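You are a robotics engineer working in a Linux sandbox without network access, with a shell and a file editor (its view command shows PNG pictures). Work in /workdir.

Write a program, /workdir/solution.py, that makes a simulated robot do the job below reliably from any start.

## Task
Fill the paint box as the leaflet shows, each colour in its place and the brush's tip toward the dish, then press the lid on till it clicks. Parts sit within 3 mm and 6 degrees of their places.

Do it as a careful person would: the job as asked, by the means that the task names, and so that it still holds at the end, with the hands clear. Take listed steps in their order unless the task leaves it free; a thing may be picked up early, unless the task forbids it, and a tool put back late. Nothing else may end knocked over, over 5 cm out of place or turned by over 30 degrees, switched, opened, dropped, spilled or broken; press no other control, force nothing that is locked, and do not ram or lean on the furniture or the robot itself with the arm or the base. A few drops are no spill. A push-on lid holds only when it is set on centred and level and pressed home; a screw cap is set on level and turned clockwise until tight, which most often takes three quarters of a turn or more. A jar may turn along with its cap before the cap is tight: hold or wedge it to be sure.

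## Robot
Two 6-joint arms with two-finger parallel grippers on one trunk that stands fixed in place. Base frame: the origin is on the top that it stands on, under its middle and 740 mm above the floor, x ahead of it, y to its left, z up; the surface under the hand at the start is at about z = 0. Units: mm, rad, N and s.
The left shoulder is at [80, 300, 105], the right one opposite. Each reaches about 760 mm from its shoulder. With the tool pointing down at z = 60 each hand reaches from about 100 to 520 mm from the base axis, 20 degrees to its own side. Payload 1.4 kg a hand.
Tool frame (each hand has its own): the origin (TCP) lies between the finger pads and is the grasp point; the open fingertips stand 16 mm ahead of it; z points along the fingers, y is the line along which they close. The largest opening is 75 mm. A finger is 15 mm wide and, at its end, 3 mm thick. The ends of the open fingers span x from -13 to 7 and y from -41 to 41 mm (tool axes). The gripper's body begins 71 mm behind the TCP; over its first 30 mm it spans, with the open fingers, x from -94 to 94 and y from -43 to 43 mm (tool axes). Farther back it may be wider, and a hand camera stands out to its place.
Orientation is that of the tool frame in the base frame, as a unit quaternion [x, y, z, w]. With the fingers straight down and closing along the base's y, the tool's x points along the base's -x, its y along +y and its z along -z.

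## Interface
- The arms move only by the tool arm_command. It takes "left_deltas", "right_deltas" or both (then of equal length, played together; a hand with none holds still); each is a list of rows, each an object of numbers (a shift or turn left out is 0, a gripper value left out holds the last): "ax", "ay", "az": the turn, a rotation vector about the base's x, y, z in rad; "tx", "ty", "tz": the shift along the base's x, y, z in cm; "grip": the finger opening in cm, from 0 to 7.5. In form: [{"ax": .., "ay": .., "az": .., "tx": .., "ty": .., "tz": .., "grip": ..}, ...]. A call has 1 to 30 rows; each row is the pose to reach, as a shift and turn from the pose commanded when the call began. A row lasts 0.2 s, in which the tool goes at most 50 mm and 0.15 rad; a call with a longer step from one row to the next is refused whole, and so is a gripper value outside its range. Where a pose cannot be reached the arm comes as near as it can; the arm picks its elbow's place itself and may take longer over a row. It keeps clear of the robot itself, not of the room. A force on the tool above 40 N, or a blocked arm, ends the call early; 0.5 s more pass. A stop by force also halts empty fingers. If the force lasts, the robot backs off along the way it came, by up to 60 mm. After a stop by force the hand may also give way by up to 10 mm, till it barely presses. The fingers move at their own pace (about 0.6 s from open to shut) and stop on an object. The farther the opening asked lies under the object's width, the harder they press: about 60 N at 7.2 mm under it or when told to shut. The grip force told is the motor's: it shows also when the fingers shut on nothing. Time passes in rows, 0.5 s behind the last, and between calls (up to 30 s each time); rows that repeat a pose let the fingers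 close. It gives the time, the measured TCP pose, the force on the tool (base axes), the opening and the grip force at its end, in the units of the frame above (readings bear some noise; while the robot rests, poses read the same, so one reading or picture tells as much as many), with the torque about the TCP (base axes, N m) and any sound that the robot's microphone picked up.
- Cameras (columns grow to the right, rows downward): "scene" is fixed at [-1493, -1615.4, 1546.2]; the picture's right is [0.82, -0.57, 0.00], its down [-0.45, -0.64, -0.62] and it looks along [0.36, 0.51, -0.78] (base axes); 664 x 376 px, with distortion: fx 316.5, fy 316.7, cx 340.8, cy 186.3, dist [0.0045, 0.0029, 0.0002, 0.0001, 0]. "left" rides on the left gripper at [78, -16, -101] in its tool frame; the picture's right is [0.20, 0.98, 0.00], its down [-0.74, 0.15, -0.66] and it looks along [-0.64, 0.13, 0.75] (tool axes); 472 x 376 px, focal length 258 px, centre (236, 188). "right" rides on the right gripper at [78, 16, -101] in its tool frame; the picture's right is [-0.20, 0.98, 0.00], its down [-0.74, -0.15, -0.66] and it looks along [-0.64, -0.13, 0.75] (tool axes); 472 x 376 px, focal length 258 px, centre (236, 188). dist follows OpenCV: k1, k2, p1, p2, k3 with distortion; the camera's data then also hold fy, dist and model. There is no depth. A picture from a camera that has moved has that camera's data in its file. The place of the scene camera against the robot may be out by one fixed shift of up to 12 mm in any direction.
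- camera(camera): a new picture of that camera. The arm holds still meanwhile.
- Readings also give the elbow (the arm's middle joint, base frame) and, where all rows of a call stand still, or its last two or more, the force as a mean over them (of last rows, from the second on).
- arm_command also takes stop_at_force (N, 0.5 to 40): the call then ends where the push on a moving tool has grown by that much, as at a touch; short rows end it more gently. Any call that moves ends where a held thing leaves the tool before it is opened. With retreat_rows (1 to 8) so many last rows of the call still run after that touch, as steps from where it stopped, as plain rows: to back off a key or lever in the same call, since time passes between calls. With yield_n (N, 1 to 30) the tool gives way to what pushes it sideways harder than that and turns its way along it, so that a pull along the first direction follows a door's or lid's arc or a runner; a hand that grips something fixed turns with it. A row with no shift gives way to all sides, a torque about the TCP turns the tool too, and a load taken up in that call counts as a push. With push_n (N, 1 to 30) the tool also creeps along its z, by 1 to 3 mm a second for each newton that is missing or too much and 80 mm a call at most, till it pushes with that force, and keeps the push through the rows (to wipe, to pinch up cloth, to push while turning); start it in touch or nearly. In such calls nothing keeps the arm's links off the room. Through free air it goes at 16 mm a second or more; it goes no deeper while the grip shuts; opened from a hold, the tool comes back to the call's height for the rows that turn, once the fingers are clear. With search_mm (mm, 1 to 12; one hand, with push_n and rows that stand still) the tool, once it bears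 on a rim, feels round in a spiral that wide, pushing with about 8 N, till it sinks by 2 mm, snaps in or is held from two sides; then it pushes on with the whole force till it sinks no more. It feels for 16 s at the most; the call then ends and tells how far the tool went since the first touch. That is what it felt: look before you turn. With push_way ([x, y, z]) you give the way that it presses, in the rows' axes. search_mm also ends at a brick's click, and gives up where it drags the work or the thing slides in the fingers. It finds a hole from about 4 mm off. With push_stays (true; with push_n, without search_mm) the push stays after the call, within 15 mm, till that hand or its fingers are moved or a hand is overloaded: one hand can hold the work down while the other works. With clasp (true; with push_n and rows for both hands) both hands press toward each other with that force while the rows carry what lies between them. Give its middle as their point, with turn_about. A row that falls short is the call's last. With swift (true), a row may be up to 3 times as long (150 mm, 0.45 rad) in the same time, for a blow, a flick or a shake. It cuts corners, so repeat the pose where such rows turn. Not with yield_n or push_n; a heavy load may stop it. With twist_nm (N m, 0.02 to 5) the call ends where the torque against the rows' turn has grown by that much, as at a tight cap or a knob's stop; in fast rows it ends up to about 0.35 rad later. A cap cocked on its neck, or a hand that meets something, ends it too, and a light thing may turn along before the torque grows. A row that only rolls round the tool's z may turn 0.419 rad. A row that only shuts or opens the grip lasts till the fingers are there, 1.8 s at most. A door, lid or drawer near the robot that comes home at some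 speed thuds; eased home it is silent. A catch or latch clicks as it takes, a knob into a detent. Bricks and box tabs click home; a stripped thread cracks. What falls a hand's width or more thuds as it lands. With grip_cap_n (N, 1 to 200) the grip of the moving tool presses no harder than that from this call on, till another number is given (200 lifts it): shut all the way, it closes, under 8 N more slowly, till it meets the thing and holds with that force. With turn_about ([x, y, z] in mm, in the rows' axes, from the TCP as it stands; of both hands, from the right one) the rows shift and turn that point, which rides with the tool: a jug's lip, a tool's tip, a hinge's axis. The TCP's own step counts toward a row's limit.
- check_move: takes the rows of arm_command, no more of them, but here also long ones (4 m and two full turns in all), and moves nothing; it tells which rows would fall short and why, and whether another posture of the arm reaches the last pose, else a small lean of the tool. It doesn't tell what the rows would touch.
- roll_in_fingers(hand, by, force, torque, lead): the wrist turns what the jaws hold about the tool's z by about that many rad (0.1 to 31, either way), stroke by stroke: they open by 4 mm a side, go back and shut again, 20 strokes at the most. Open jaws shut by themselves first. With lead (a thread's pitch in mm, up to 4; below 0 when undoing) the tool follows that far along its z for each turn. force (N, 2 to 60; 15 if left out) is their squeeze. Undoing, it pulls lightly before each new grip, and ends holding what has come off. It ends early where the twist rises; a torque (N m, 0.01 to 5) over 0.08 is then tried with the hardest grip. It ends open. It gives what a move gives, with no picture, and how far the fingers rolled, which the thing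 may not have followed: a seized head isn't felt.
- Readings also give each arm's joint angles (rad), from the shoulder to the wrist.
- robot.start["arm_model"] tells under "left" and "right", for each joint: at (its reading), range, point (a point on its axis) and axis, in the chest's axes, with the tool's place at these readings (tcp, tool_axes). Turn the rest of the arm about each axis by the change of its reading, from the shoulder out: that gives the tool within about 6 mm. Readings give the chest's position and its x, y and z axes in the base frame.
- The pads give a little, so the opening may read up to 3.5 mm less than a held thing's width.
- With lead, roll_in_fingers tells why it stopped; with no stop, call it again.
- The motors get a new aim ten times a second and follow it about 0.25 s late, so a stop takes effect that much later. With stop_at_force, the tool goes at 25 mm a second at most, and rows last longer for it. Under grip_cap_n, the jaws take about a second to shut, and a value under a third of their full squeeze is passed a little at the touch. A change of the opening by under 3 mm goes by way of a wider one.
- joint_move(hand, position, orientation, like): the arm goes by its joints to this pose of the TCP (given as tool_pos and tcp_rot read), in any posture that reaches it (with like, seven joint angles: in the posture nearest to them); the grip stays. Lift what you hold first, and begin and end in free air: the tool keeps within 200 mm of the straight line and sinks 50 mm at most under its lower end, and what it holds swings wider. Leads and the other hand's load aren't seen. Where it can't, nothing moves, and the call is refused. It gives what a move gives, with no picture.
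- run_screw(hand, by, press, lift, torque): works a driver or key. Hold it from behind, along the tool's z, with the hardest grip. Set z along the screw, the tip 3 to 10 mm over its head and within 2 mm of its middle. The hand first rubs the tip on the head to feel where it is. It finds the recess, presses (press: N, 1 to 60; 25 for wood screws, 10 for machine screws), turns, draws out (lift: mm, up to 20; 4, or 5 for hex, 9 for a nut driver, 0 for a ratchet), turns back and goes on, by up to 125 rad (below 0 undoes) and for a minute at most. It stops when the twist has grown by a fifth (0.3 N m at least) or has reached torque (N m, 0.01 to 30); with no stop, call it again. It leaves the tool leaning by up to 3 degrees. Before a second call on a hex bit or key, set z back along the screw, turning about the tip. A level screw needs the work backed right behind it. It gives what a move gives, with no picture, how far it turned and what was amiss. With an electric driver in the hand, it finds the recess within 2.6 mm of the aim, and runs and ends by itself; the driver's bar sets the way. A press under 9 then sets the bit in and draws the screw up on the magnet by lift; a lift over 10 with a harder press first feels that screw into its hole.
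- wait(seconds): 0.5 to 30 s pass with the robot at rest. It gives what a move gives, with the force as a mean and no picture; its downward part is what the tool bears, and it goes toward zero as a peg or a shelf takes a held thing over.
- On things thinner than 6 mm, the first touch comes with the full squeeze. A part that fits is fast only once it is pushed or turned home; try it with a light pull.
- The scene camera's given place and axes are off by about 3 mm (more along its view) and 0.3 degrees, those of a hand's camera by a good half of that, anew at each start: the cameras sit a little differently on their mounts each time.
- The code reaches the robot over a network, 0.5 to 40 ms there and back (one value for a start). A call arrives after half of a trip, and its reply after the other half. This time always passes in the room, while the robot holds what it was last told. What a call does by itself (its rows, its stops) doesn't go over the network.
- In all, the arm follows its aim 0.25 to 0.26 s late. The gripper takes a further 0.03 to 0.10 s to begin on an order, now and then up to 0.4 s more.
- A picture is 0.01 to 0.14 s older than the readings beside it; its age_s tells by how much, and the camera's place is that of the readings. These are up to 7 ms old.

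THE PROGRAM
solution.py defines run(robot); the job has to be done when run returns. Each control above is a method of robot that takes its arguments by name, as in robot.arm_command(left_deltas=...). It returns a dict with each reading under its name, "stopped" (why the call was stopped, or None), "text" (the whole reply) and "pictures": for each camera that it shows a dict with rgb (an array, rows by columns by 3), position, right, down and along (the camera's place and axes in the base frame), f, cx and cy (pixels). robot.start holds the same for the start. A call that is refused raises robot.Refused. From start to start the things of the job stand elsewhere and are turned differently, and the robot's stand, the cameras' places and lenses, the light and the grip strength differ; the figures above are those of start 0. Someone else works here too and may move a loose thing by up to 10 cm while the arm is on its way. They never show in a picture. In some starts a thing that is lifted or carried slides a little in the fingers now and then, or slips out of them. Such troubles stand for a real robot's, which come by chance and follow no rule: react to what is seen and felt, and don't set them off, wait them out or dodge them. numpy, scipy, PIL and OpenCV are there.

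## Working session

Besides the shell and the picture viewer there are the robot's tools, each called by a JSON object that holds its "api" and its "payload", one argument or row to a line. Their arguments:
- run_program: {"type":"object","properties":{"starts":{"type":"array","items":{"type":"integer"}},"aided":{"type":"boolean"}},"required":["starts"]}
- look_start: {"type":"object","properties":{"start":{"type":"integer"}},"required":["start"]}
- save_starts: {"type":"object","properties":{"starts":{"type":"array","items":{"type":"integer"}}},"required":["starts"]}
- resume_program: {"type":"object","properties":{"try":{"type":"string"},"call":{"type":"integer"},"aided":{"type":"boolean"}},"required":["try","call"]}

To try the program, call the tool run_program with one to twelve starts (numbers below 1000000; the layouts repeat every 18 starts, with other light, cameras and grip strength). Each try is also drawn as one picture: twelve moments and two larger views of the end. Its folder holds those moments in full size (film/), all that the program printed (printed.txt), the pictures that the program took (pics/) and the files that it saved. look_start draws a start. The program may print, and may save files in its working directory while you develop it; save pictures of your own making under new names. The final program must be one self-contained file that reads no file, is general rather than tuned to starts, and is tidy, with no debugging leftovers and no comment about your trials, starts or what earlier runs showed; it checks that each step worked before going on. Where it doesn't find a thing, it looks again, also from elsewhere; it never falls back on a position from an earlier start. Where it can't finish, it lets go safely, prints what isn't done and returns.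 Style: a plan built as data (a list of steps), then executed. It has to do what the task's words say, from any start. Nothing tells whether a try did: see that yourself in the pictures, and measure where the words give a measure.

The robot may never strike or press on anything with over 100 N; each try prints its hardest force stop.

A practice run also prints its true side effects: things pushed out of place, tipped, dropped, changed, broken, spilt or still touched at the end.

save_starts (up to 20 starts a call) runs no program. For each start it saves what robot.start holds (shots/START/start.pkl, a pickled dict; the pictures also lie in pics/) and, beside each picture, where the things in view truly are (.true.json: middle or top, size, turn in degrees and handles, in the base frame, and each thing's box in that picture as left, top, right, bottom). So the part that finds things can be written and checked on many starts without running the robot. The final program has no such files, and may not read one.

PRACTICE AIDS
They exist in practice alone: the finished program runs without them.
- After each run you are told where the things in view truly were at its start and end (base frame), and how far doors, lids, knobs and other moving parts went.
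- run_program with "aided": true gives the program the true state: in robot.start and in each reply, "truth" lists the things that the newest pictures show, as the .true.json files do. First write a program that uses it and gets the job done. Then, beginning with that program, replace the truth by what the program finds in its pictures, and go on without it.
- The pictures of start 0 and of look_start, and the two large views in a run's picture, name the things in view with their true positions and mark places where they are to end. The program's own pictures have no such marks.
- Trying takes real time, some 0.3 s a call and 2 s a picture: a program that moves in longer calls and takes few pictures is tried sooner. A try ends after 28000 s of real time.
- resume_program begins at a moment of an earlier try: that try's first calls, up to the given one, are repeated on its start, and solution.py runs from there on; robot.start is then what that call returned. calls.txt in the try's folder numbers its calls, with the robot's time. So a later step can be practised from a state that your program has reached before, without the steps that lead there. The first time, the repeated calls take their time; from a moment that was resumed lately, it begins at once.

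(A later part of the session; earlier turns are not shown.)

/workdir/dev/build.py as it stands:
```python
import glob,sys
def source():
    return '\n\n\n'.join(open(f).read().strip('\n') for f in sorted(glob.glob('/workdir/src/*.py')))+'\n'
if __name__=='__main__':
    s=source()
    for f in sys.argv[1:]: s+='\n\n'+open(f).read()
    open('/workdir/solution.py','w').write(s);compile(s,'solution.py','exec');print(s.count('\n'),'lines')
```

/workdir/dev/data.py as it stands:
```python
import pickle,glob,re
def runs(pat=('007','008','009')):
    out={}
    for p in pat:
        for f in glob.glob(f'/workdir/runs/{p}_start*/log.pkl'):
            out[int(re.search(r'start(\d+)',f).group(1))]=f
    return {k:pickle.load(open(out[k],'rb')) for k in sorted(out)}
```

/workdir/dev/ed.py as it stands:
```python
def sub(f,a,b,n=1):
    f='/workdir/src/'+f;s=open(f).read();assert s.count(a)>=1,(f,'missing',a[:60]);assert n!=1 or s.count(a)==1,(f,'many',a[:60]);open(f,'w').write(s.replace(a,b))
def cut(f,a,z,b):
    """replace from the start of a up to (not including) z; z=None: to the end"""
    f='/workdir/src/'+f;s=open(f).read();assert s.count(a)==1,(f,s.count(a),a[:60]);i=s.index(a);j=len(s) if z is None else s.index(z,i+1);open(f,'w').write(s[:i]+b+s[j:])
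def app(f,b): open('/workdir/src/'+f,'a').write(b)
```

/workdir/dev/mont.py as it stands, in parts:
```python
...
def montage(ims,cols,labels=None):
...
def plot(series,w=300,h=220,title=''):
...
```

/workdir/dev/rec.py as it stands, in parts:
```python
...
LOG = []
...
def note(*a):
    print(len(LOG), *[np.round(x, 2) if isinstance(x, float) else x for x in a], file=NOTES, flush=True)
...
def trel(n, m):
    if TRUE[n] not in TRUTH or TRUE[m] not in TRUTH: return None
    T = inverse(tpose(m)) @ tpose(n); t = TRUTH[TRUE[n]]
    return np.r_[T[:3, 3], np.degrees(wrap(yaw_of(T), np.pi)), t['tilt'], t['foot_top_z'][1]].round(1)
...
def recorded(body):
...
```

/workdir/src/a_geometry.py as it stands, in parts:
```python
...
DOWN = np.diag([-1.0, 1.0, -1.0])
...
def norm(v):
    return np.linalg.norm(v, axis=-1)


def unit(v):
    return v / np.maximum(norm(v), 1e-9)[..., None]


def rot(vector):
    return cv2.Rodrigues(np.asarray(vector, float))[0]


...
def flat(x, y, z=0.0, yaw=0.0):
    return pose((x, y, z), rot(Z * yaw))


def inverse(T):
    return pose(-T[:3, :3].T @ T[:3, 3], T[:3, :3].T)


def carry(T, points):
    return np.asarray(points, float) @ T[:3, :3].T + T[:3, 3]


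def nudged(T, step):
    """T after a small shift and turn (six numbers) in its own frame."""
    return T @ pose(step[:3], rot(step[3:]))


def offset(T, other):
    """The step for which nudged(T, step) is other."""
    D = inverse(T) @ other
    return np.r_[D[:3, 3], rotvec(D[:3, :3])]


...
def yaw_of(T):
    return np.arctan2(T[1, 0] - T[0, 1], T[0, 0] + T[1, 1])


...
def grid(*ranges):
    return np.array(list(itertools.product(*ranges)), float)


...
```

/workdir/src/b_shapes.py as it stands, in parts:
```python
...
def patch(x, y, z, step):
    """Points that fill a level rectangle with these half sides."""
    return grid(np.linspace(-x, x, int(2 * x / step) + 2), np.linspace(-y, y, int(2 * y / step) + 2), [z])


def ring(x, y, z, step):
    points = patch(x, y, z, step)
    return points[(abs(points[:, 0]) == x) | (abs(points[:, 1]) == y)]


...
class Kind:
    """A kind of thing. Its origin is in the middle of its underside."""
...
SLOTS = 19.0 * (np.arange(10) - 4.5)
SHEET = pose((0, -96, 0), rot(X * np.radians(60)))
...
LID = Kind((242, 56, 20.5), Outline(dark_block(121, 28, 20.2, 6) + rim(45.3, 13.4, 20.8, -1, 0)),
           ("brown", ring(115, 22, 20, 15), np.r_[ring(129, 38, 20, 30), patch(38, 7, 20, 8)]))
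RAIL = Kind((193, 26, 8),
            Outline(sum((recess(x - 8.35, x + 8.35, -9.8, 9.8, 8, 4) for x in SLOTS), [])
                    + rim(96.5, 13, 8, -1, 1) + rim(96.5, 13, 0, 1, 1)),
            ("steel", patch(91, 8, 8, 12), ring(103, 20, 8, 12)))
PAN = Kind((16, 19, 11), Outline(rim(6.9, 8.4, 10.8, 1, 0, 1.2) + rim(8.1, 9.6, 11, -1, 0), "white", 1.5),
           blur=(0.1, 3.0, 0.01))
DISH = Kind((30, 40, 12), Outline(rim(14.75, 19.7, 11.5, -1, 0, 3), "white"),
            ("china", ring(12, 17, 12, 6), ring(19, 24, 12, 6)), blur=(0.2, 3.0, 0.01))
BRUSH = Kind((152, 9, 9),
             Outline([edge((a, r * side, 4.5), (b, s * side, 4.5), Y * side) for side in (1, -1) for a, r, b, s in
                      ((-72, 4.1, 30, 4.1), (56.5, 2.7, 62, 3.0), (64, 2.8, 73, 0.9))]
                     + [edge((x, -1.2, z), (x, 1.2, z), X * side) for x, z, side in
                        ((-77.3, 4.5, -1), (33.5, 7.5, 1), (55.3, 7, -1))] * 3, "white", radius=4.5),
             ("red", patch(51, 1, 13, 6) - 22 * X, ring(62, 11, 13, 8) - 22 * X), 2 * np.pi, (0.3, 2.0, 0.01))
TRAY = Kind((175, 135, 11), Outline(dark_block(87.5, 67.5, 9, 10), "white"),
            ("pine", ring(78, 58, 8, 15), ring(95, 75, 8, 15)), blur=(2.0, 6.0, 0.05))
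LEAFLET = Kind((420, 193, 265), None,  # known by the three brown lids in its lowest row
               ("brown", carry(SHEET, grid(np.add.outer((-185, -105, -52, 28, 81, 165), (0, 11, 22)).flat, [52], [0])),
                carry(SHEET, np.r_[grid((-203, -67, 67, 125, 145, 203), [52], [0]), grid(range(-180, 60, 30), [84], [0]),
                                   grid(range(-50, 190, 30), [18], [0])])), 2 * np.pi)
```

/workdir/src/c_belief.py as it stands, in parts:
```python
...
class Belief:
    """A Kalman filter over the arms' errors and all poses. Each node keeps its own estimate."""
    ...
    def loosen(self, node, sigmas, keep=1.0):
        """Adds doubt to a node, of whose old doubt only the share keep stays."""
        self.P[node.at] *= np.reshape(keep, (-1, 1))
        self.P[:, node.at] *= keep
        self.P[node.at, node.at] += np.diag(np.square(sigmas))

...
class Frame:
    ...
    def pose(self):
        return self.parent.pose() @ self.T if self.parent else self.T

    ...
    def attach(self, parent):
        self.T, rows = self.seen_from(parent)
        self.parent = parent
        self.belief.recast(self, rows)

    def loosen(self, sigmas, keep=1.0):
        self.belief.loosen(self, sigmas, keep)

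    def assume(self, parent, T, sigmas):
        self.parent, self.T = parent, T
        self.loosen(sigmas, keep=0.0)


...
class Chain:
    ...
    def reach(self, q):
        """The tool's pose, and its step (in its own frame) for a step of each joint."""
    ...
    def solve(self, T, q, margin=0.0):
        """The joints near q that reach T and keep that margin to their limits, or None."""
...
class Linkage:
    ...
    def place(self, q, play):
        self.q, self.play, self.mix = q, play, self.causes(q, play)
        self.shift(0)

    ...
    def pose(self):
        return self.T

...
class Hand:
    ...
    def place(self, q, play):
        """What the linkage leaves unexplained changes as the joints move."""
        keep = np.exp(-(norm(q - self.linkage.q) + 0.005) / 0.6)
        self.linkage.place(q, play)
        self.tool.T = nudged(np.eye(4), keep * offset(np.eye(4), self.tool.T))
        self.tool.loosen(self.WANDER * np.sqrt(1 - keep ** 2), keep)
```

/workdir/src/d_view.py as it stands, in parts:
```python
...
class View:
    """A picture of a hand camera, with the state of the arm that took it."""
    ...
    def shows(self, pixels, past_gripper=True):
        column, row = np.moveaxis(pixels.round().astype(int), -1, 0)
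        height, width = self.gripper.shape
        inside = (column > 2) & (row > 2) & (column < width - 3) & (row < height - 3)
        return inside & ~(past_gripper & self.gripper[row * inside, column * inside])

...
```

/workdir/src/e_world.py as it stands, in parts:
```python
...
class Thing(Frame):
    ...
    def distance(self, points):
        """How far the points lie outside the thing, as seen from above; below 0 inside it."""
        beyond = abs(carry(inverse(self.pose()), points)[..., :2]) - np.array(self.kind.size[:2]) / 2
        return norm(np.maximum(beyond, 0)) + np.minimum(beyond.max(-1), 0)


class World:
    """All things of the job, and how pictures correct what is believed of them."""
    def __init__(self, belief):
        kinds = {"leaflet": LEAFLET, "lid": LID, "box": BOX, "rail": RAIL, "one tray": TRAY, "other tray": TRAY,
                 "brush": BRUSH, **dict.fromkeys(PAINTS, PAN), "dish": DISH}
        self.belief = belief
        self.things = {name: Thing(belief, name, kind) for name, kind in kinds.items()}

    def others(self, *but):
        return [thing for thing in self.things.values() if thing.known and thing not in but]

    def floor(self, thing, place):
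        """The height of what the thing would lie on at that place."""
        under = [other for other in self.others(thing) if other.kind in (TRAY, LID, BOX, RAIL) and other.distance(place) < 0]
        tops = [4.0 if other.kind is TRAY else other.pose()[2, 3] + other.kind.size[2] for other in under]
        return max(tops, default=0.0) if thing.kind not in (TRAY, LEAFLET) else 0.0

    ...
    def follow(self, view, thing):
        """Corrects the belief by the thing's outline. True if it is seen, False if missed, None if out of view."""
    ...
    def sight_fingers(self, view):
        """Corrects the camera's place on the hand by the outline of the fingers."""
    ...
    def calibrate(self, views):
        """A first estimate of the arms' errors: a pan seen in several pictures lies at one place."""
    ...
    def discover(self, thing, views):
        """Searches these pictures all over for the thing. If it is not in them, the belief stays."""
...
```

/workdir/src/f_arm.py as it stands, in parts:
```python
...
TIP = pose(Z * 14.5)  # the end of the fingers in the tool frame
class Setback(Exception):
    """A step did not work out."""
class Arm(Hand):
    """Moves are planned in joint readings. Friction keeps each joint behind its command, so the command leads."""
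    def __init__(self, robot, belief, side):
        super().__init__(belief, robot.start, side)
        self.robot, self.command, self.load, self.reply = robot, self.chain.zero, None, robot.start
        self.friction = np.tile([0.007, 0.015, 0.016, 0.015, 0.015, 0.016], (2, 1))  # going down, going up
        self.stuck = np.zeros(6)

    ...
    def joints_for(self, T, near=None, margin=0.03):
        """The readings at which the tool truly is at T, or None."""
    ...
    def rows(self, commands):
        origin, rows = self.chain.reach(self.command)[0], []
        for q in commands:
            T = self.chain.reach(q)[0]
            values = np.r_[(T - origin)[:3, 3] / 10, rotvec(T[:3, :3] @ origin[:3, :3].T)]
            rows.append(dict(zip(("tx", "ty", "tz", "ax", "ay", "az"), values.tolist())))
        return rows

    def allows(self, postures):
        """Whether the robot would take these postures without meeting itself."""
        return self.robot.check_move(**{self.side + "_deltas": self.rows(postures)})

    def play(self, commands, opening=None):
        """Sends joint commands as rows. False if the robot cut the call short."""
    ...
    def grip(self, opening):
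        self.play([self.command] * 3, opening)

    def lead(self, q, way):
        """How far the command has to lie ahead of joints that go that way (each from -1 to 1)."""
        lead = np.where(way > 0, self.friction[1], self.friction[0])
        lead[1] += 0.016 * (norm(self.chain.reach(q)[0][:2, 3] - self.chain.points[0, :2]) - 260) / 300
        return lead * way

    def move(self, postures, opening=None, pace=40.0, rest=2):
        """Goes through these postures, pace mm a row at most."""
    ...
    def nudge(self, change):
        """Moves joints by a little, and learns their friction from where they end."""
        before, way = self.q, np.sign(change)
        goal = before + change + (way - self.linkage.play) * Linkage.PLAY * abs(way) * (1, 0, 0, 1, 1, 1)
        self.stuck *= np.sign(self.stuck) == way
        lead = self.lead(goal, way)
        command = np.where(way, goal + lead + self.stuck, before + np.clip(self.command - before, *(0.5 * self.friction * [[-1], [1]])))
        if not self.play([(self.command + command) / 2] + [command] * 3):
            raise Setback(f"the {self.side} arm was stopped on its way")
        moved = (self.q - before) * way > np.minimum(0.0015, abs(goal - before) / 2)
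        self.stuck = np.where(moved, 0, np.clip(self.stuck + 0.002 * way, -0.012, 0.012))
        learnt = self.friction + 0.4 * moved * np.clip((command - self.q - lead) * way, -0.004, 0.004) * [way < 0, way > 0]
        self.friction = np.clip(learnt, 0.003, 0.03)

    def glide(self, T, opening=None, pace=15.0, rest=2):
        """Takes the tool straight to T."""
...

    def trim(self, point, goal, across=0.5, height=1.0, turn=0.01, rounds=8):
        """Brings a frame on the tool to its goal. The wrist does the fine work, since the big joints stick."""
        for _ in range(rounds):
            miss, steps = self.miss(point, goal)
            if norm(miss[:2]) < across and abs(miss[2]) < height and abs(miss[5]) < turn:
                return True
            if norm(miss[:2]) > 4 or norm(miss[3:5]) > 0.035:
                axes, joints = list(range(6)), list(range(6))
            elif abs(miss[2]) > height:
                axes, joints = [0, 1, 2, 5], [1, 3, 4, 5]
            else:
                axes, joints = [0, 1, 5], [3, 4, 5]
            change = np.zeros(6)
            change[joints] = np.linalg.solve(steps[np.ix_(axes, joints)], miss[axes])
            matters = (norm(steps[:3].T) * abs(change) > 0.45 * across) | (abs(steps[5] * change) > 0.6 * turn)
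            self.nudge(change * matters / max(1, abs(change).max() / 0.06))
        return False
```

```bash
cd /workdir; cat runs/011_start0/notes.txt; cat > dev/tn.py <<'E'
import sys;sys.path.insert(0,'/workdir/dev')
from lib import *
N=np.array([l['nudge'] for d in runs((sys.argv[1],)).values() for l in d['log'] if 'nudge' in l])*1e3
c,b,q,cmd,p=N.transpose(1,0,2);ims=[]
for j in (1,3,4,5):
    m=c[:,j]!=0;w=np.sign(c[m,j]);same=(p[m,j]*w>900)
    ims+=[plot([(abs(c[m,j])[k].clip(0,15),((q-b)[m,j]*w)[k].clip(-3,20)) for k in(same,~same)]+[(np.arange(0,15,.2),np.arange(0,15,.2))],400,250,f'{j} moved vs wanted'),
          plot([(((cmd-b)[m,j]*w)[k].clip(0,40),((q-b)[m,j]*w)[k].clip(-3,20)) for k in(w>0,w<0)]+[(np.arange(0,41,5),np.zeros(9))],400,250,'moved vs lead'),
          plot([((cmd-b)[~m,j],(q-b)[~m,j])],400,250,'idle moved vs lead')]
cv2.imwrite('/tmp/a.png',montage(ims,3))
E
python3 dev/tn.py 011
```

```text
1 [0.34 0.11 1.8  1.22 1.57 0.34] {'stopped': None, 'text': 'every row is in reach', 'every row is in reach': '', 'truth': [{'name': 'paint box', 'centre': [194.0, 157.0, 5.0], 'size': [242.0, 56.0, 10.0], 'yaw': 171.0, 'tilt': 0, 'foot_top_z': [0.0, 11.0]}, {'name': 'pan rail', 'centre': [373.0, 118.0, 4.0], 'size': [193.0, 26.0, 8.0], 'yaw': -79.0, 'tilt': 0, 'foot_top_z': [0.0, 8.0]}, {'name': 'brown paint pan', 'centre': [404.0, -136.0, 6.0], 'size': [16.0, 19.0, 11.0], 'yaw': -139.0, 'tilt': 0, 'foot_top_z': [0.0, 11.0]}, {'name': 'black paint pan', 'centre': [565.0, 306.0, 6.0], 'size': [16.0, 19.0, 11.0], 'yaw': -53.0, 'tilt': 0, 'foot_top_z': [0.0, 11.0]}, {'name': 'paint brush', 'centre': [423.0, 347.0, 13.0], 'size': [152.0, 9.0, 9.0], 'yaw': -84.0, 'tilt': 0, 'foot_top_z': [9.0, 18.0]}, {'name': 'paint box lid', 'centre': [455.0, 120.0, 10.0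], 'size': [242.0, 56.0, 21.0], 'yaw': -87.0, 'tilt': 0, 'foot_top_z': [0.0, 21.0]}, {'name': 'grey paint pan', 'centre': [326.0, 340.0, 10.0], 'size': [16.0, 19.0, 11.0], 'yaw': -83.0, 'tilt': 0, 'foot_top_z': [4.0, 15.0]}, {'name': 'brush rest', 'centre': [421.0, 369.0, 6.0], 'size': [88.0, 28.0, 12.0], 'yaw': -84.0, 'tilt': 0, 'foot_top_z': [0.0, 12.0]}, {'name': 'paint pan tray', 'centre': [299.0, 390.0, 6.0], 'size': [175.0, 135.0, 11.0], 'yaw': -90.0, 'tilt': 0, 'foot_top_z': [0.0, 11.0]}, {'name': 'paint pan tray', 'centre': [200.0, -96.0, 6.0], 'size': [175.0, 135.0, 11.0], 'yaw': -90.0, 'tilt': 0, 'foot_top_z': [0.0, 11.0]}, {'name': 'paint box leaflet', 'centre': [607.0, 33.0, 133.0], 'size': [420.0, 193.0, 265.0], 'yaw': -91.0, 'tilt': 0, 'foot_top_z': [0.0, 265.0]}], 'pictures': {}}
2 [ 1.54 -0.03  2.29  0.88  1.57  0.04] {'stopped': None, 'text': "left hand would fall short: row 1 (row 1: the arm would meet the robot's body; short by 18.0 mm and 0.07 rad; no clear posture reaches the last pose from here; it does with the tool turned by [-0.035, 0.524, 0.0] rad about the base axes)", 'left hand would fall short': "row 1 (row 1: the arm would meet the robot's body; short by 18.0 mm and 0.07 rad; no clear posture reaches the last pose from here; it does with the tool turned by [-0.035, 0.524, 0.0] rad about the base axes)", 'truth': [{'name': 'paint box', 'centre': [194.0, 157.0, 5.0], 'size': [242.0, 56.0, 10.0], 'yaw': 171.0, 'tilt': 0, 'foot_top_z': [0.0, 11.0]}, {'name': 'pan rail', 'centre': [373.0, 118.0, 4.0], 'size': [193.0, 26.0, 8.0], 'yaw': -79.0, 'tilt': 0, 'foot_top_z': [0.0, 8.0]}, {'name': 'brown paint pan', 'centre': [404.0, -136.0, 6.0], 'size': [16.0, 19.0, 11.0], 'yaw': -139.0, 'tilt': 0, 'foot_top_z': [0.0, 11.0]}, {'name': 'black paint pan',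 'centre': [565.0, 306.0, 6.0], 'size': [16.0, 19.0, 11.0], 'yaw': -53.0, 'tilt': 0, 'foot_top_z': [0.0, 11.0]}, {'name': 'paint brush', 'centre': [423.0, 347.0, 13.0], 'size': [152.0, 9.0, 9.0], 'yaw': -84.0, 'tilt': 0, 'foot_top_z': [9.0, 18.0]}, {'name': 'paint box lid', 'centre': [455.0, 120.0, 10.0], 'size': [242.0, 56.0, 21.0], 'yaw': -87.0, 'tilt': 0, 'foot_top_z': [0.0, 21.0]}, {'name': 'grey paint pan', 'centre': [326.0, 340.0, 10.0], 'size': [16.0, 19.0, 11.0], 'yaw': -83.0, 'tilt': 0, 'foot_top_z': [4.0, 15.0]}, {'name': 'brush rest', 'centre': [421.0, 369.0, 6.0], 'size': [88.0, 28.0, 12.0], 'yaw': -84.0, 'tilt': 0, 'foot_top_z': [0.0, 12.0]}, {'name': 'paint pan tray', 'centre': [299.0, 390.0, 6.0], 'size': [175.0, 135.0, 11.0], 'yaw': -90.0, 'tilt': 0, 'foot_top_z': [0.0, 11.0]}, {'name': 'paint pan tray', 'centre': [200.0, -96.0, 6.0], 'size': [175.0, 135.0, 11.0], 'yaw': -90.0, 'tilt': 0, 'foot_top_z': [0.0, 11.0]}, {'name': 'paint box leaflet', 'centre': [607.0, 33.0, 133.0], 'size': [420.0, 193.0, 265.0], 'yaw': -91.0, 'tilt': 0, 'foot_top_z': [0.0, 265.0]}], 'pictures': {}}
3 [-0.07 -0.58  2.65  1.06  1.57 -0.07] {'stopped': None, 'text': "left hand would fall short: row 1 (row 1: the arm would meet the robot's body; short by 85.0 mm and 0.0 rad; no clear posture reaches the last pose from here)", 'left hand would fall short': "row 1 (row 1: the arm would meet the robot's body; short by 85.0 mm and 0.0 rad; no clear posture reaches the last pose from here)", 'truth': [{'name': 'paint box', 'centre': [194.0, 157.0, 5.0], 'size': [242.0, 56.0, 10.0], 'yaw': 171.0, 'tilt': 0, 'foot_top_z': [0.0, 11.0]}, {'name': 'pan rail', 'centre': [373.0, 118.0, 4.0], 'size': [193.0, 26.0, 8.0], 'yaw': -79.0, 'tilt': 0, 'foot_top_z': [0.0, 8.0]}, {'name': 'brown paint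 pan', 'centre': [404.0, -136.0, 6.0], 'size': [16.0, 19.0, 11.0], 'yaw': -139.0, 'tilt': 0, 'foot_top_z': [0.0, 11.0]}, {'name': 'black paint pan', 'centre': [565.0, 306.0, 6.0], 'size': [16.0, 19.0, 11.0], 'yaw': -53.0, 'tilt': 0, 'foot_top_z': [0.0, 11.0]}, {'name': 'paint brush', 'centre': [423.0, 347.0, 13.0], 'size': [152.0, 9.0, 9.0], 'yaw': -84.0, 'tilt': 0, 'foot_top_z': [9.0, 18.0]}, {'name': 'paint box lid', 'centre': [455.0, 120.0, 10.0], 'size': [242.0, 56.0, 21.0], 'yaw': -87.0, 'tilt': 0, 'foot_top_z': [0.0, 21.0]}, {'name': 'grey paint pan', 'centre': [326.0, 340.0, 10.0], 'size': [16.0, 19.0, 11.0], 'yaw': -83.0, 'tilt': 0, 'foot_top_z': [4.0, 15.0]}, {'name': 'brush rest', 'centre': [421.0, 369.0, 6.0], 'size': [88.0, 28.0, 12.0], 'yaw': -84.0, 'tilt': 0, 'foot_top_z': [0.0, 12.0]}, {'name': 'paint pan tray', 'centre': [299.0, 390.0, 6.0], 'size': [175.0, 135.0, 11.0], 'yaw': -90.0, 'tilt': 0, 'foot_top_z': [0.0, 11.0]}, {'name': 'paint pan tray', 'centre': [200.0, -96.0, 6.0], 'size': [175.0, 135.0, 11.0], 'yaw': -90.0, 'tilt': 0, 'foot_top_z': [0.0, 11.0]}, {'name': 'paint box leaflet', 'centre': [607.0, 33.0, 133.0], 'size': [420.0, 193.0, 265.0], 'yaw': -91.0, 'tilt': 0, 'foot_top_z': [0.0, 265.0]}], 'pictures': {}}
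4 arrive [ 0.68 -0.03  1.17 -0.   -0.    0.  ]
17 glide [1.17 0.61 0.77] trim False 12 [-0.04  0.78  0.81  5.87 -1.61 -0.92]
20 glide [ 0.28 -0.35  1.45] trim True 2 [-0.05  0.02  0.25  4.93  4.45 -1.79]
23 glide [ 0.77 -0.39  0.94] trim True 2 [ 0.04 -0.09  0.54  0.46  1.15  0.85]
25 glide [ 0.75 -0.81  0.88] trim True 1 [ 0.05  0.03  0.68  0.   -1.65  1.23]
32 glide [ 0.04 -0.72  1.83] trim True 6 [ 0.05  0.06  0.03  3.64  0.67 -0.91]
35 glide [-0.13  0.25  1.14] trim True 2 [-0.04  0.05  0.2   0.5  -3.04 -1.72]
41 glide [ 0.34 -1.04  0.41] trim True 5 [ 0.08 -0.06  0.62  2.13 -3.53 -2.01]
41 [ 7.   20.34 16.   14.65 11.67 11.41  7.   15.   16.   12.32 12.58 11.05]
42 arrive [-0.51 -0.99 -0.79 -0.    0.   -0.  ]
50 glide [ 0.01 -0.27  0.16] trim True 7 [-0.16 -0.11 -0.31 -1.26 -3.23 -0.7 ]
54 glide [-0.14 -0.98 -0.29] trim True 3 [ 0.1  -0.07 -0.03  0.56 -3.58 -0.62]
57 glide [-0.36 -0.87 -0.09] trim True 2 [ 0.06 -0.09 -0.1   2.   -1.04  1.57]
62 glide [-0.56 -0.15  0.03] trim True 4 [-0.08  0.16  0.48 -2.01 -3.5  -0.2 ]
74 glide [-0.01 -0.02 -0.46] trim True 11 [ 0.02 -0.13  0.02  2.74 -2.11  0.66]
87 glide [ 1.04 -0.57 -0.22] trim False 12 [-0.18  0.05  0.4   3.22 -1.56 -0.32]
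92 glide [ 0.79 -0.59  0.11] trim True 4 [ 0.12  0.04 -0.25  2.93  4.89  1.41]
92 [ 7.   18.74 16.   13.78 12.23 10.06  7.   13.75 16.   12.16 11.85 11.92]
93 arrive [ 0.81  0.04  1.24 -0.    0.   -0.  ]
106 glide [0.94 0.14 0.43] trim False 12 [-0.12  0.46  0.16 -2.08 -1.59 -1.9 ]
119 glide [-0.49  0.32 -1.78] trim False 12 [-0.24 -0.14  0.21 -2.48 -1.96 -0.6 ]
129 glide [-0.47  0.02  2.55] trim True 9 [-0.05 -0.11 -0.04  0.23 -2.69  1.9 ]
133 glide [1.14 0.63 0.49] trim True 3 [-0.07 -0.16  0.42 -3.9   5.03 -1.01]
137 glide [-0.82 -0.19  0.33] trim True 3 [-0.1  -0.14  0.13  5.28 -1.45 -1.69]
140 glide [0.3  0.58 0.03] trim True 2 [-0.18  0.05 -0.03 -3.21  2.14  1.7 ]
153 glide [-0.21 -0.02  1.43] trim False 12 [-0.25  0.49  0.3   2.28 -0.73 -1.64]
153 [ 7.   22.36 16.   15.08 10.83 12.6   7.   12.83 16.    8.71 10.98  9.84]
```

View /tmp/a.png

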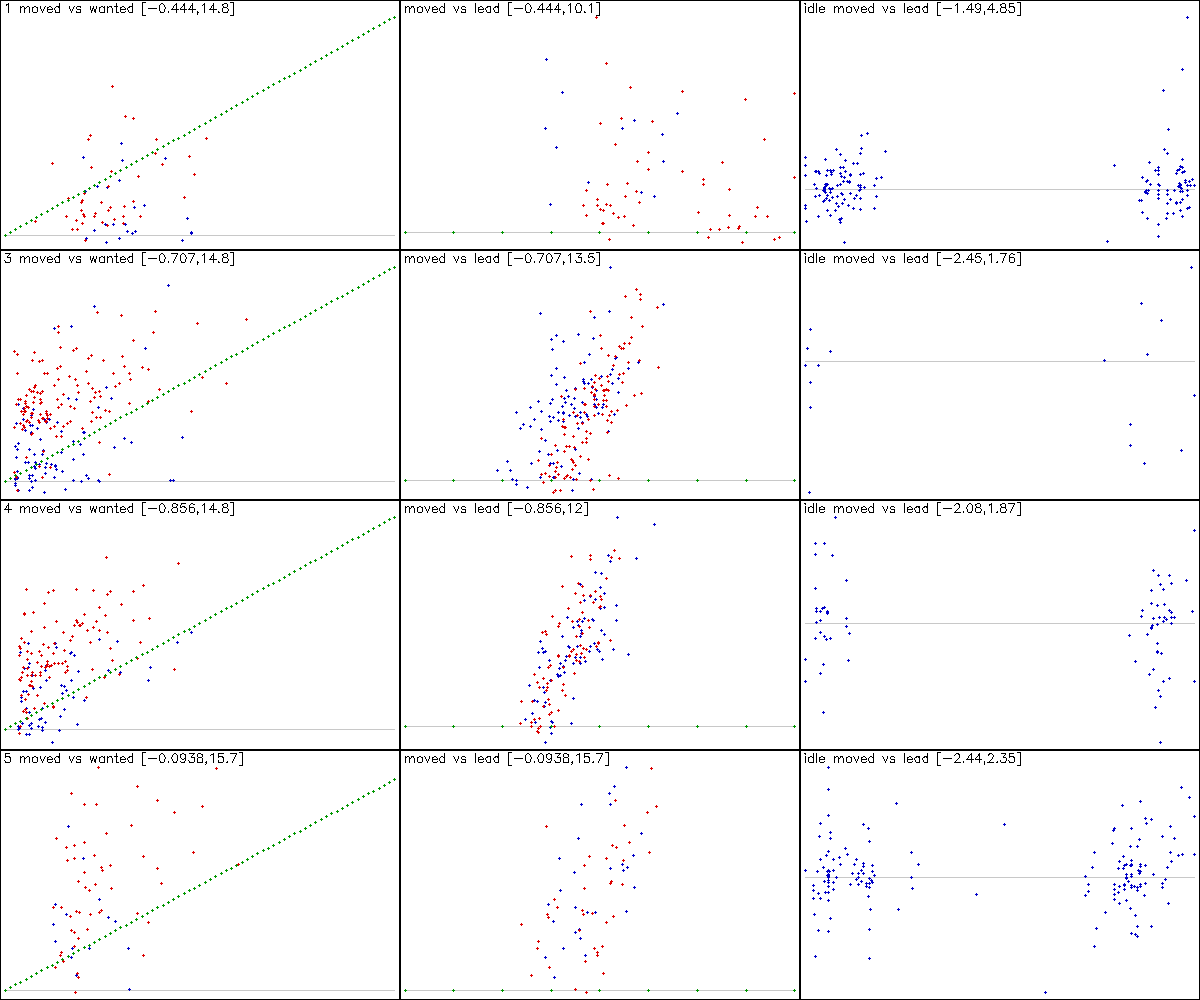

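```bash
cd /workdir && cat > /tmp/e.py <<'E'
import sys;sys.path.insert(0,'/workdir/dev')
from ed import *
sub('f_arm.py','''        return self.robot.check_move(**{self.side + "_deltas": self.rows(postures)})''','''        return "fall short" not in self.robot.check_move(**{self.side + "_deltas": self.rows(postures)})["text"]''')
sub('f_arm.py','np.tile([0.007, 0.015, 0.016, 0.015, 0.015, 0.016], (2, 1))  # going down, going up','1e-3 * np.array([[8, 19, 17, 13, 11, 12], [5, 14, 16, 12, 12, 12]])  # backward, forward')
cut('f_arm.py','    def trim(',None,'''    def aim(self, point, goal):
        """The change of the shoulder and the wrist that takes a frame on the tool to its goal, and its effects."""
        miss, steps = self.miss(point, goal)
        change = np.zeros(6)
        change[[1, 3, 4, 5]] = np.linalg.solve(steps[np.ix_([0, 1, 2, 5], [1, 3, 4, 5])], miss[[0, 1, 2, 5]])
        return change, steps

    def trim(self, point, goal, above=0.0, across=0.5, height=1.0, turn=0.01):
        """Brings a frame on the tool to where the shoulder alone would lower it by above onto its goal.

        The wrist does the fine work, since the big joints move in jerks.
        """
        for _ in range(12):
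            change, steps = self.aim(point, goal)
            change[1] += above / steps[2, 1]
            matters = (norm(steps[:2].T) * abs(change) > across) | (abs(steps[5] * change) > turn)
            matters[1] = abs(steps[2, 1] * change[1]) > height
            if not matters.any():
                break
            self.nudge(np.clip(change, -0.05, 0.05) * matters)

    def lower(self, depth):
        """Goes down by the shoulder alone, which keeps the aim. If blocked, it presses with about 1 N a mm."""
        steps = self.miss(TIP, np.eye(4))[1]
        change = np.eye(6)[1] * depth / -steps[2, 1]
        start = np.where(change, self.q + self.lead(self.q, np.sign(change)), self.idle())
        self.play([*np.linspace(start, start + change, 5), start + change])

    def idle(self):
        """A command under which no joint moves."""
        return self.q + np.clip(self.command - self.q, -self.friction[0] / 2, self.friction[1] / 2)
''')
sub('f_arm.py','before + np.clip(self.command - before, *(0.5 * self.friction * [[-1], [1]])))','self.idle())')
sub('b_shapes.py','LEAFLET = Kind','REST = Kind((88, 28, 12), None)\nLEAFLET = Kind')
sub('e_world.py','''"dish": DISH}''','''"dish": DISH, "rest": REST}''')
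E
python3 /tmp/e.py
cat > src/g_planner.py <<'E'
# ---------------------------------------------------------------- choosing grasps and ways

HOVER = 45.0  # how high over a grasp the hand arrives
POST = 62.0  # the radius of the trunk's foot

# Where the fingertips go on each kind: along its length, and how high.
HOLDS = {RAIL: ((0,), 3.7), PAN: ((0,), 5.0), DISH: ((0,), 5.0), BRUSH: ((-14,), 2.0), LID: ((0, 35, -35), 7.0)}


@dataclass
class Grasp:
    T: np.ndarray  # the tool in the thing's frame
    width: float
    cost: float
    exact: bool  # good enough to set the thing into its place


@dataclass
class Carriage:
    arm: Arm
    grasp: Grasp
    opening: float
    target: np.ndarray
    cost: float


def raised(T, height):
    return pose(Z * height) @ T


def grasps(kind):
    places, height = HOLDS[kind]
    quarters = range(4) if kind in (PAN, DISH) else (0, 2)
    for x, quarter, degrees in itertools.product(places, quarters, (0, 7, -7, 15, -15, 25, -25, 35, 45)):
        lean = np.radians(degrees)
        T = flat(x, 0, height + 3 * abs(lean), quarter * np.pi / 2) @ pose(axes=rot(-Y * lean) @ DOWN) @ inverse(TIP)
        exact = abs(degrees) <= (25 if kind is LID else 15) and not (kind is PAN and quarter % 2)
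        yield Grasp(T, kind.size[1 - quarter % 2], abs(degrees) / 10 + abs(x - places[0]) / 15, exact)


def hand_points(gap):
    """Points on the fingers, and on the rest of the hand, in the tool frame."""
    finger = np.r_[grid((-7, 0, 7), (0, 3), [14.5]), grid((-14, -3, 7), (0, 4.5), [4]), grid((-21, -7, 7), (0, 6), [-6]),
                   grid((-27, -10, 7), (0, 7), [-15])] + Y * gap / 2
    body = np.r_[grid((-60, 8), (-gap / 2 - 24, gap / 2 + 24), (-54, -75)), grid((-94, -45), (-45, 0, 45), (-71, -130, -200)),
                 grid((60, 100), (-40, 0, 40), (-82, -125))]
    return np.r_[finger, finger * (1, -1, 1)], body


class Planner:
    def __init__(self, world, arms):
        self.world, self.arms = world, arms

    def room(self, points, *ignored):
        """The least distance of these points from the trunk and from the things."""
        gaps = [norm(points[:, :2]) - POST + np.clip(points[:, 2] - 70, 0, 25)]
        for thing in self.world.others(*ignored):
            if thing.kind is LEAFLET:
                x, y, z = carry(inverse(thing.pose() @ SHEET), points).T
                gaps.append(np.max([abs(x) - 210, y - 305, z], 0) - 5)
            else:
                beside = abs(thing.distance(points) + 3) - 3 if thing.kind is TRAY else thing.distance(points)
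                gaps.append(np.maximum(beside, points[:, 2] - thing.pose()[2, 3] - thing.kind.size[2]))
        return np.min(gaps)

    def clearance(self, T, gap, *ignored):
        """How much room the hand has with the tool at T. Its body is to keep 10 mm more."""
        fingertips, body = (carry(T, points) for points in hand_points(gap))
        return min(self.room(fingertips, *ignored), self.room(body, *ignored) - 10, body[:, 2].min() - 15)

    @staticmethod
    def strain(arm, T):
        """How near the arm is to its limits at T and on the way down to it."""
        low = arm.joints_for(T, margin=0.1)
        high = None if low is None else arm.joints_for(raised(T, 25), low, 0.02)
        if high is None:
            return np.inf
        spare = np.minimum(low - arm.chain.low, arm.chain.high - low).min()
        radius = norm(carry(T, (-45, 0, -100))[:2] - arm.chain.points[0, :2])
        return 12 * max(0.25 - spare, 0) + 3 * max(0.8 - low[2], 0) + max(200 - radius, 0) / 25

    @staticmethod
    def hover(arm, T, height=HOVER):
        """The joints over the tool pose T. Far out, the hand has to lean for that."""
        tip = (T @ TIP)[:3, 3]
        axis = unit(np.cross(tip - arm.chain.points[0], Z))
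        for lean in np.arange(0, 0.8, 0.05):
            q = arm.joints_for(pose(tip + Z * height, rot(axis * lean) @ T[:3, :3]) @ inverse(TIP))
            if q is not None:
                return q
        raise Setback(f"the {arm.side} arm does not reach there")

    def pickups(self, thing, at, arms, exact):
        """The ways to take hold of the thing if it lay at that pose."""
        for arm, grasp in itertools.product(arms, grasps(thing.kind)):
            strain = self.strain(arm, at @ grasp.T) if grasp.exact or not exact else np.inf
            if strain < np.inf:
                costs = {}
                for spare in (16, 11, 7):
                    room = self.clearance(at @ grasp.T, grasp.width + spare, thing, *self.world.beneath(thing))
                    costs[grasp.width + spare] = (16 - spare) / 10 + max(3 - room, 0) / 2 + 3 * max(-room, 0)
                opening = min(costs, key=costs.get)
                yield Carriage(arm, grasp, opening, at, grasp.cost + strain + costs[opening])

    def carriages(self, thing, pickups, targets):
        """Those of the pickups that can also bring the thing to one of the targets."""
        kit = [other for other in self.world.others() if other is thing or self.world.in_box(other)]
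        for pickup, target in itertools.product(pickups, targets):
            arm, grasp = pickup.arm, pickup.grasp
            strain = self.strain(arm, target @ grasp.T)
            if strain < np.inf:
                room = self.clearance(target @ grasp.T, grasp.width + 6, *kit)
                yield Carriage(arm, grasp, pickup.opening, target, pickup.cost + 1.5 * strain + max(2 - room, 0))

    def first_allowed(self, thing, carriages, limit):
        """The cheapest of the carriages in which the arm keeps clear of the robot."""
        for carriage in sorted(carriages, key=lambda carriage: carriage.cost)[:25]:
            arm, ends = carriage.arm, (thing.pose(), carriage.target)
            if carriage.cost < limit and all(arm.allows([arm.joints_for(end @ carriage.grasp.T)]) for end in ends):
                return carriage
        return None

    def direct(self, thing, targets, limit):
        pickups = self.pickups(thing, thing.pose(), self.arms, exact=True)
        return self.first_allowed(thing, self.carriages(thing, pickups, targets), limit)

    def free_spots(self, thing, bases):
        """Poses on the bare table, the nearest to easy reach from these arm bases first."""
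        spots = grid(np.arange(100, 480, 10), np.arange(-300, 560, 10), [0], np.arange(12) * np.pi / 6)
        x, y = np.array(thing.kind.size[:2]) / 2
        turned = np.array([carry(flat(0, 0, 0, yaw), patch(x, y, 0, 15)) for yaw in spots[:12, 3]])
        points = spots[:, None, :3] + np.tile(turned, (len(spots) // 12, 1, 1))
        room = np.min([other.distance(points).min(1) for other in self.world.others(thing)], 0)
        room = np.minimum(room, norm(spots[:, :2]) - 130)
        cost = np.maximum(30 - room, 0) * 4 + np.where(room < 12, np.inf, 0)
        cost += np.max([abs(norm(spots[:, :2] - base[:2]) - 280) for base in bases], 0)
        for _ in range(5):
            if cost.min() < np.inf:
                here = norm(spots[:, :2] - spots[cost.argmin(), :2])
                yield [flat(*spot) for spot in spots[(here == 0) & (cost < np.inf)]]
                cost[here < 50] = np.inf

    def relay(self, thing, targets):
        """A carriage to a free spot from which the thing can be brought to one of the targets."""
        ends = [Carriage(arm, grasp, 0, None, grasp.cost) for arm in self.arms for grasp in grasps(thing.kind) if grasp.exact]
        ends = sorted(self.carriages(thing, ends, targets), key=lambda end: end.cost)
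        pickups = list(self.pickups(thing, thing.pose(), self.arms, exact=False))
        first = self.first_allowed(thing, pickups, 25)
        if not ends or not first:
            return None
        ends = [end for end in ends if end.arm is ends[0].arm][:4]
        for spots in self.free_spots(thing, [first.arm.chain.points[0], ends[0].arm.chain.points[0]]):
            carriages = list(self.carriages(thing, [first], spots))
            for carriage in carriages:
                carriage.cost += min(end.cost + self.strain(end.arm, carriage.target @ end.grasp.T) for end in ends)
            carriage = self.first_allowed(thing, carriages, first.cost + ends[0].cost + 3)
            if carriage:
                return carriage
        return None

    def way(self, arm, goal):
        """Postures that lead to the goal with the most room for the hand and its load."""
        def drawn_in(q):
            return np.r_[np.clip(q[0], -2, 1.0), -0.1, 1.8, 1.35, 1.57, q[5]]

        def room(postures):
            least = np.inf
            for a, b in zip([arm.q] + postures, postures):
                for q in np.linspace(a, b, int(abs(b - a).max() / 0.12) + 3)[1:]:
                    T = arm.chain.reach(q + arm.linkage.mix @ arm.linkage.errors)[0]
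                    least = min(least, self.clearance(T, arm.gap, arm.load), (T @ TIP)[2, 3] - 28)
                    if arm.load:
                        x, y, _ = arm.load.kind.size
                        underside = carry(T @ arm.load.T, ring(x / 2, y / 2, 0, 25))
                        least = min(least, self.room(underside, arm.load), underside[:, 2].min() - 15)
            return least

        ways = [[goal], [drawn_in((arm.q + goal) / 2), goal], [drawn_in(arm.q), drawn_in(goal), goal],
                [drawn_in(arm.q), drawn_in(np.r_[0, arm.q[1:]]), drawn_in(np.r_[0, goal[1:]]), drawn_in(goal), goal]]
        rooms = []
        for way in ways:
            rooms.append(room(way))
            if rooms[-1] > 10:
                break
        return ways[np.argmax(rooms - 0.5 * np.arange(len(rooms)))]
E
cat > /tmp/e.py <<'E'
import sys;sys.path.insert(0,'/workdir/dev')
from ed import *
sub('e_world.py','    def floor(self','''    def in_box(self, frame):
        return frame is self.things["box"] or isinstance(frame, Thing) and self.in_box(frame.parent)

    def beneath(self, thing):
        """What the fingers may come close to when they take the thing."""
        return [self.things["rest"]] if thing.kind is BRUSH else []

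    def floor(self''')
E
python3 /tmp/e.py
cat > src/h_job.py <<'E'
# ---------------------------------------------------------------- the skills

PARK = np.array([-0.6, -0.3, 2.0, 1.4, 1.57, 0.0])
# Postures from which a hand camera looks down on the table.
LOOKOUTS = [(turn, -0.1, 1.9, 1.25, 0.7, 1.8) for turn in (-1.3, -0.85, -0.4, 0.05, 0.5)] \
    + [(turn, -0.5, 2.1, 1.45, 0.7, 1.3) for turn in (0.0, -0.8)] \
    + [(turn, -0.1, 1.9, 1.3, 2.44, -1.5) for turn in (0.6, -0.1)]


class Worker:
    def __init__(self, robot):
        belief = Belief()
        self.robot, self.world = robot, World(belief)
        self.arms = [Arm(robot, belief, side) for side in ("left", "right")]
        self.planner = Planner(self.world, self.arms)
        self.things = self.world.things

    def snap(self, arm):
        return View(self.robot.camera(camera=arm.side)["pictures"][arm.side], arm)

    def travel(self, arm, goal, opening=None):
        """Takes the arm to a posture in free air, with the other arm out of the way."""
        for other in self.arms:
            if other is not arm and abs(other.q - PARK).max() > 0.15:
                other.move(self.planner.way(other, PARK), rest=0)
        arm.move(self.planner.way(arm, np.array(goal)), opening)

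    def survey(self):
        for arm in self.arms:
            self.world.sight_fingers(View(self.robot.start["pictures"][arm.side], arm))
        views = []
        for arm in self.arms[::-1]:
            for lookout in LOOKOUTS:
                self.travel(arm, lookout, 0 if arm.gap > 5 else None)
                views.append(self.snap(arm))
            self.world.sight_fingers(views[-len(LOOKOUTS)])
        now = [(arm.q, arm.linkage.play) for arm in self.arms]
        self.world.calibrate(views)
        for thing in self.things.values():
            if thing.kind is not REST:
                self.world.discover(thing, views)
        for arm, joints in zip(self.arms, now):
            arm.place(*joints)
        brush, rest = self.things["brush"], self.things["rest"]
        rest.T, rest.known = flat(*carry(brush.T, -22 * X)[:2], 0, yaw_of(brush.T)), brush.known

    def look(self, arm, *needed):
        """Takes a picture and corrects the belief by all that it shows. True if the needed things are where believed."""
        view = self.snap(arm)
        seen = {thing: self.world.follow(view, thing) for thing in self.world.others()}
        self.seen = seen
        return all(seen[thing] for thing in needed)

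    def pick(self, thing, carriage):
        arm, grasp = carriage.arm, carriage.grasp
        self.travel(arm, self.planner.hover(arm, thing.pose() @ grasp.T), carriage.opening)
        if not self.look(arm, thing):
            raise Setback(f"the {thing.name} is not where it was")
        arm.glide(raised(thing.pose() @ grasp.T, thing.kind.size[2] + 2))
        if not self.look(arm, thing):
            raise Setback(f"the {thing.name} is not where it was")
        arm.glide(raised(thing.pose() @ grasp.T, 0.5), pace=6)
        arm.trim(TIP, thing.pose() @ grasp.T @ TIP, across=0.8, height=0.7)
        self.look(arm)
        arm.grip(grasp.width - 6)
        if not -4.5 < arm.gap - grasp.width < 1.5:
            raise Setback(f"the {thing.name} is not between the fingers")
        self.take_over(arm, thing, grasp)
        arm.glide(raised(arm.tool.pose(), 22), pace=8)
        if not self.look(arm, thing):
            raise Setback(f"the {thing.name} did not come along")
        arm.move([self.planner.hover(arm, arm.tool.pose(), HOVER - 15)], rest=0)

    @staticmethod
    def take_over(arm, thing, grasp):
        """The shut fingers centre the thing and turn its sides flat to them."""
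        thing.attach(arm.tool)
        squared = np.array([0, 1, 0, 1, 0, 1] if abs(grasp.T[1, 1]) > 0.7 else [1, 0, 0, 0, 1, 1])
        thing.T = nudged(inverse(grasp.T), offset(inverse(grasp.T), thing.T) * (1 - squared))
        thing.loosen((0.5, 0.5, 0.2, 0.01, 0.01, 0.01), keep=1 - squared)
        arm.load = thing
E
cat >> dev/rec.py <<'E'
def spy(w):
    look = w.look
    def f(arm, *a, **k):
        try: return look(arm, *a, **k)
        finally:
            e = [l for l in LOG if l['name'] == 'camera'][-1]
            e['state'] = dict(side=arm.side, gap=arm.gap, mount=arm.camera.T, cam=arm.camera.pose(), need=[t.name for t in a], seen={t.name: s for t, s in w.seen.items()}, poses={t.name: t.pose() for t in w.world.others()})
    w.look = f
def six(v): return np.r_[v[:3], np.degrees(v[3:])]
E
cat > /tmp/x.py <<'E'
def body(robot):
    w=Worker(robot);spy(w);w.survey();T=w.things;note('missing',[n for n in T if not T[n].known])
    order=['yellow','orange','red','pink','purple','blue','teal','green','brown','black']
    steps=[('rail','box',pose((-17.55,7.5,6.8)))]+[(p,'rail',pose((x,0,4))) for p,x in zip(order,SLOTS)]+[('dish','box',pose((98.85,0,6.8))),('brush','box',pose((-30,-15.2,6.8)))]
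    for n,h,seat in steps:
        t,H=T[n],T[h]
        if not t.known: continue
        seats=[seat@flat(0,0,0,a) for a in np.arange(0,6,t.kind.period)]
        c=w.planner.direct(t,[H.pose()@s for s in seats],6)
        if not c: note(n,'no direct');continue
        seat=inverse(H.pose())@c.target;a=c.arm
        note('=====',n,a.side,round(c.cost,1),'grasp cost',c.grasp.cost,'cam side',(seat@c.grasp.T)[0,0].round(1))
        try:
            w.pick(t,c);note('gap',a.gap,a.reply[a.side+'_finger_force'],'inhand',six(offset(inverse(c.grasp.T),t.T)))
            goal=lambda:H.pose()@seat
            rel=lambda:six(offset(goal(),t.pose()))
            w.travel(a,w.planner.hover(a,goal()@inverse(t.T)))
            if not w.look(a,t,H): raise Setback('hover')
            a.glide(raised(goal()@inverse(t.T),16));w.look(a,t,H)
            a.glide(raised(goal()@inverse(t.T),8),pace=5)
            turn=.3/t.kind.size[0]
            for k in range(3):
                for i in range(3):
                    a.trim(t.T,raised(goal(),4),2.2,.22,.8,turn);r0=rel();ok=w.look(a,t,H);ch,st=a.aim(t.T,raised(goal(),4));e=st[:,3:]@ch[3:]
                    if norm(e[:2])<.35 and abs(e[5])<1.5*turn: break
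                note('aimed',i,ok,rel(),'look moved',(rel()-r0)[:3])
                a.lower(rel()[2]+3);r0=rel();a.tool.loosen([.2,.2,.1,.001,.001,.002]);T['box'].loosen([.3,.3,0,0,0,.002]);t.loosen([.1,.1,.1,.005,.005,.005])
                ok=w.look(a,t,H);note('  down',ok,r0[:3],rel(),a.reply[a.side+'_wrist_force'],trel(n,'box'))
                if rel()[2]<2: break
                if k<2: a.lower(-3)
            a.grip(a.gap+9);a.load=None;t.assume(H,seat,[1,1,1,.02,.02,.02]);T['box'].loosen([1,1,0,0,0,.01])
            a.glide(raised(a.tool.pose(),25),pace=8);ok=w.look(a,t,H);note('  released',ok,rel(),trel(n,'box'))
        except Setback as e:
            note('SETBACK',e);a.grip(min(75,a.gap+12));a.load=None;t.known=False
        a.move([w.planner.hover(a,a.tool.pose(),65-a.tool.pose()[2,3]+15)])
run=recorded(body)
E
python3 dev/build.py dev/rec.py /tmp/x.py
```

```text
1337 lines
```

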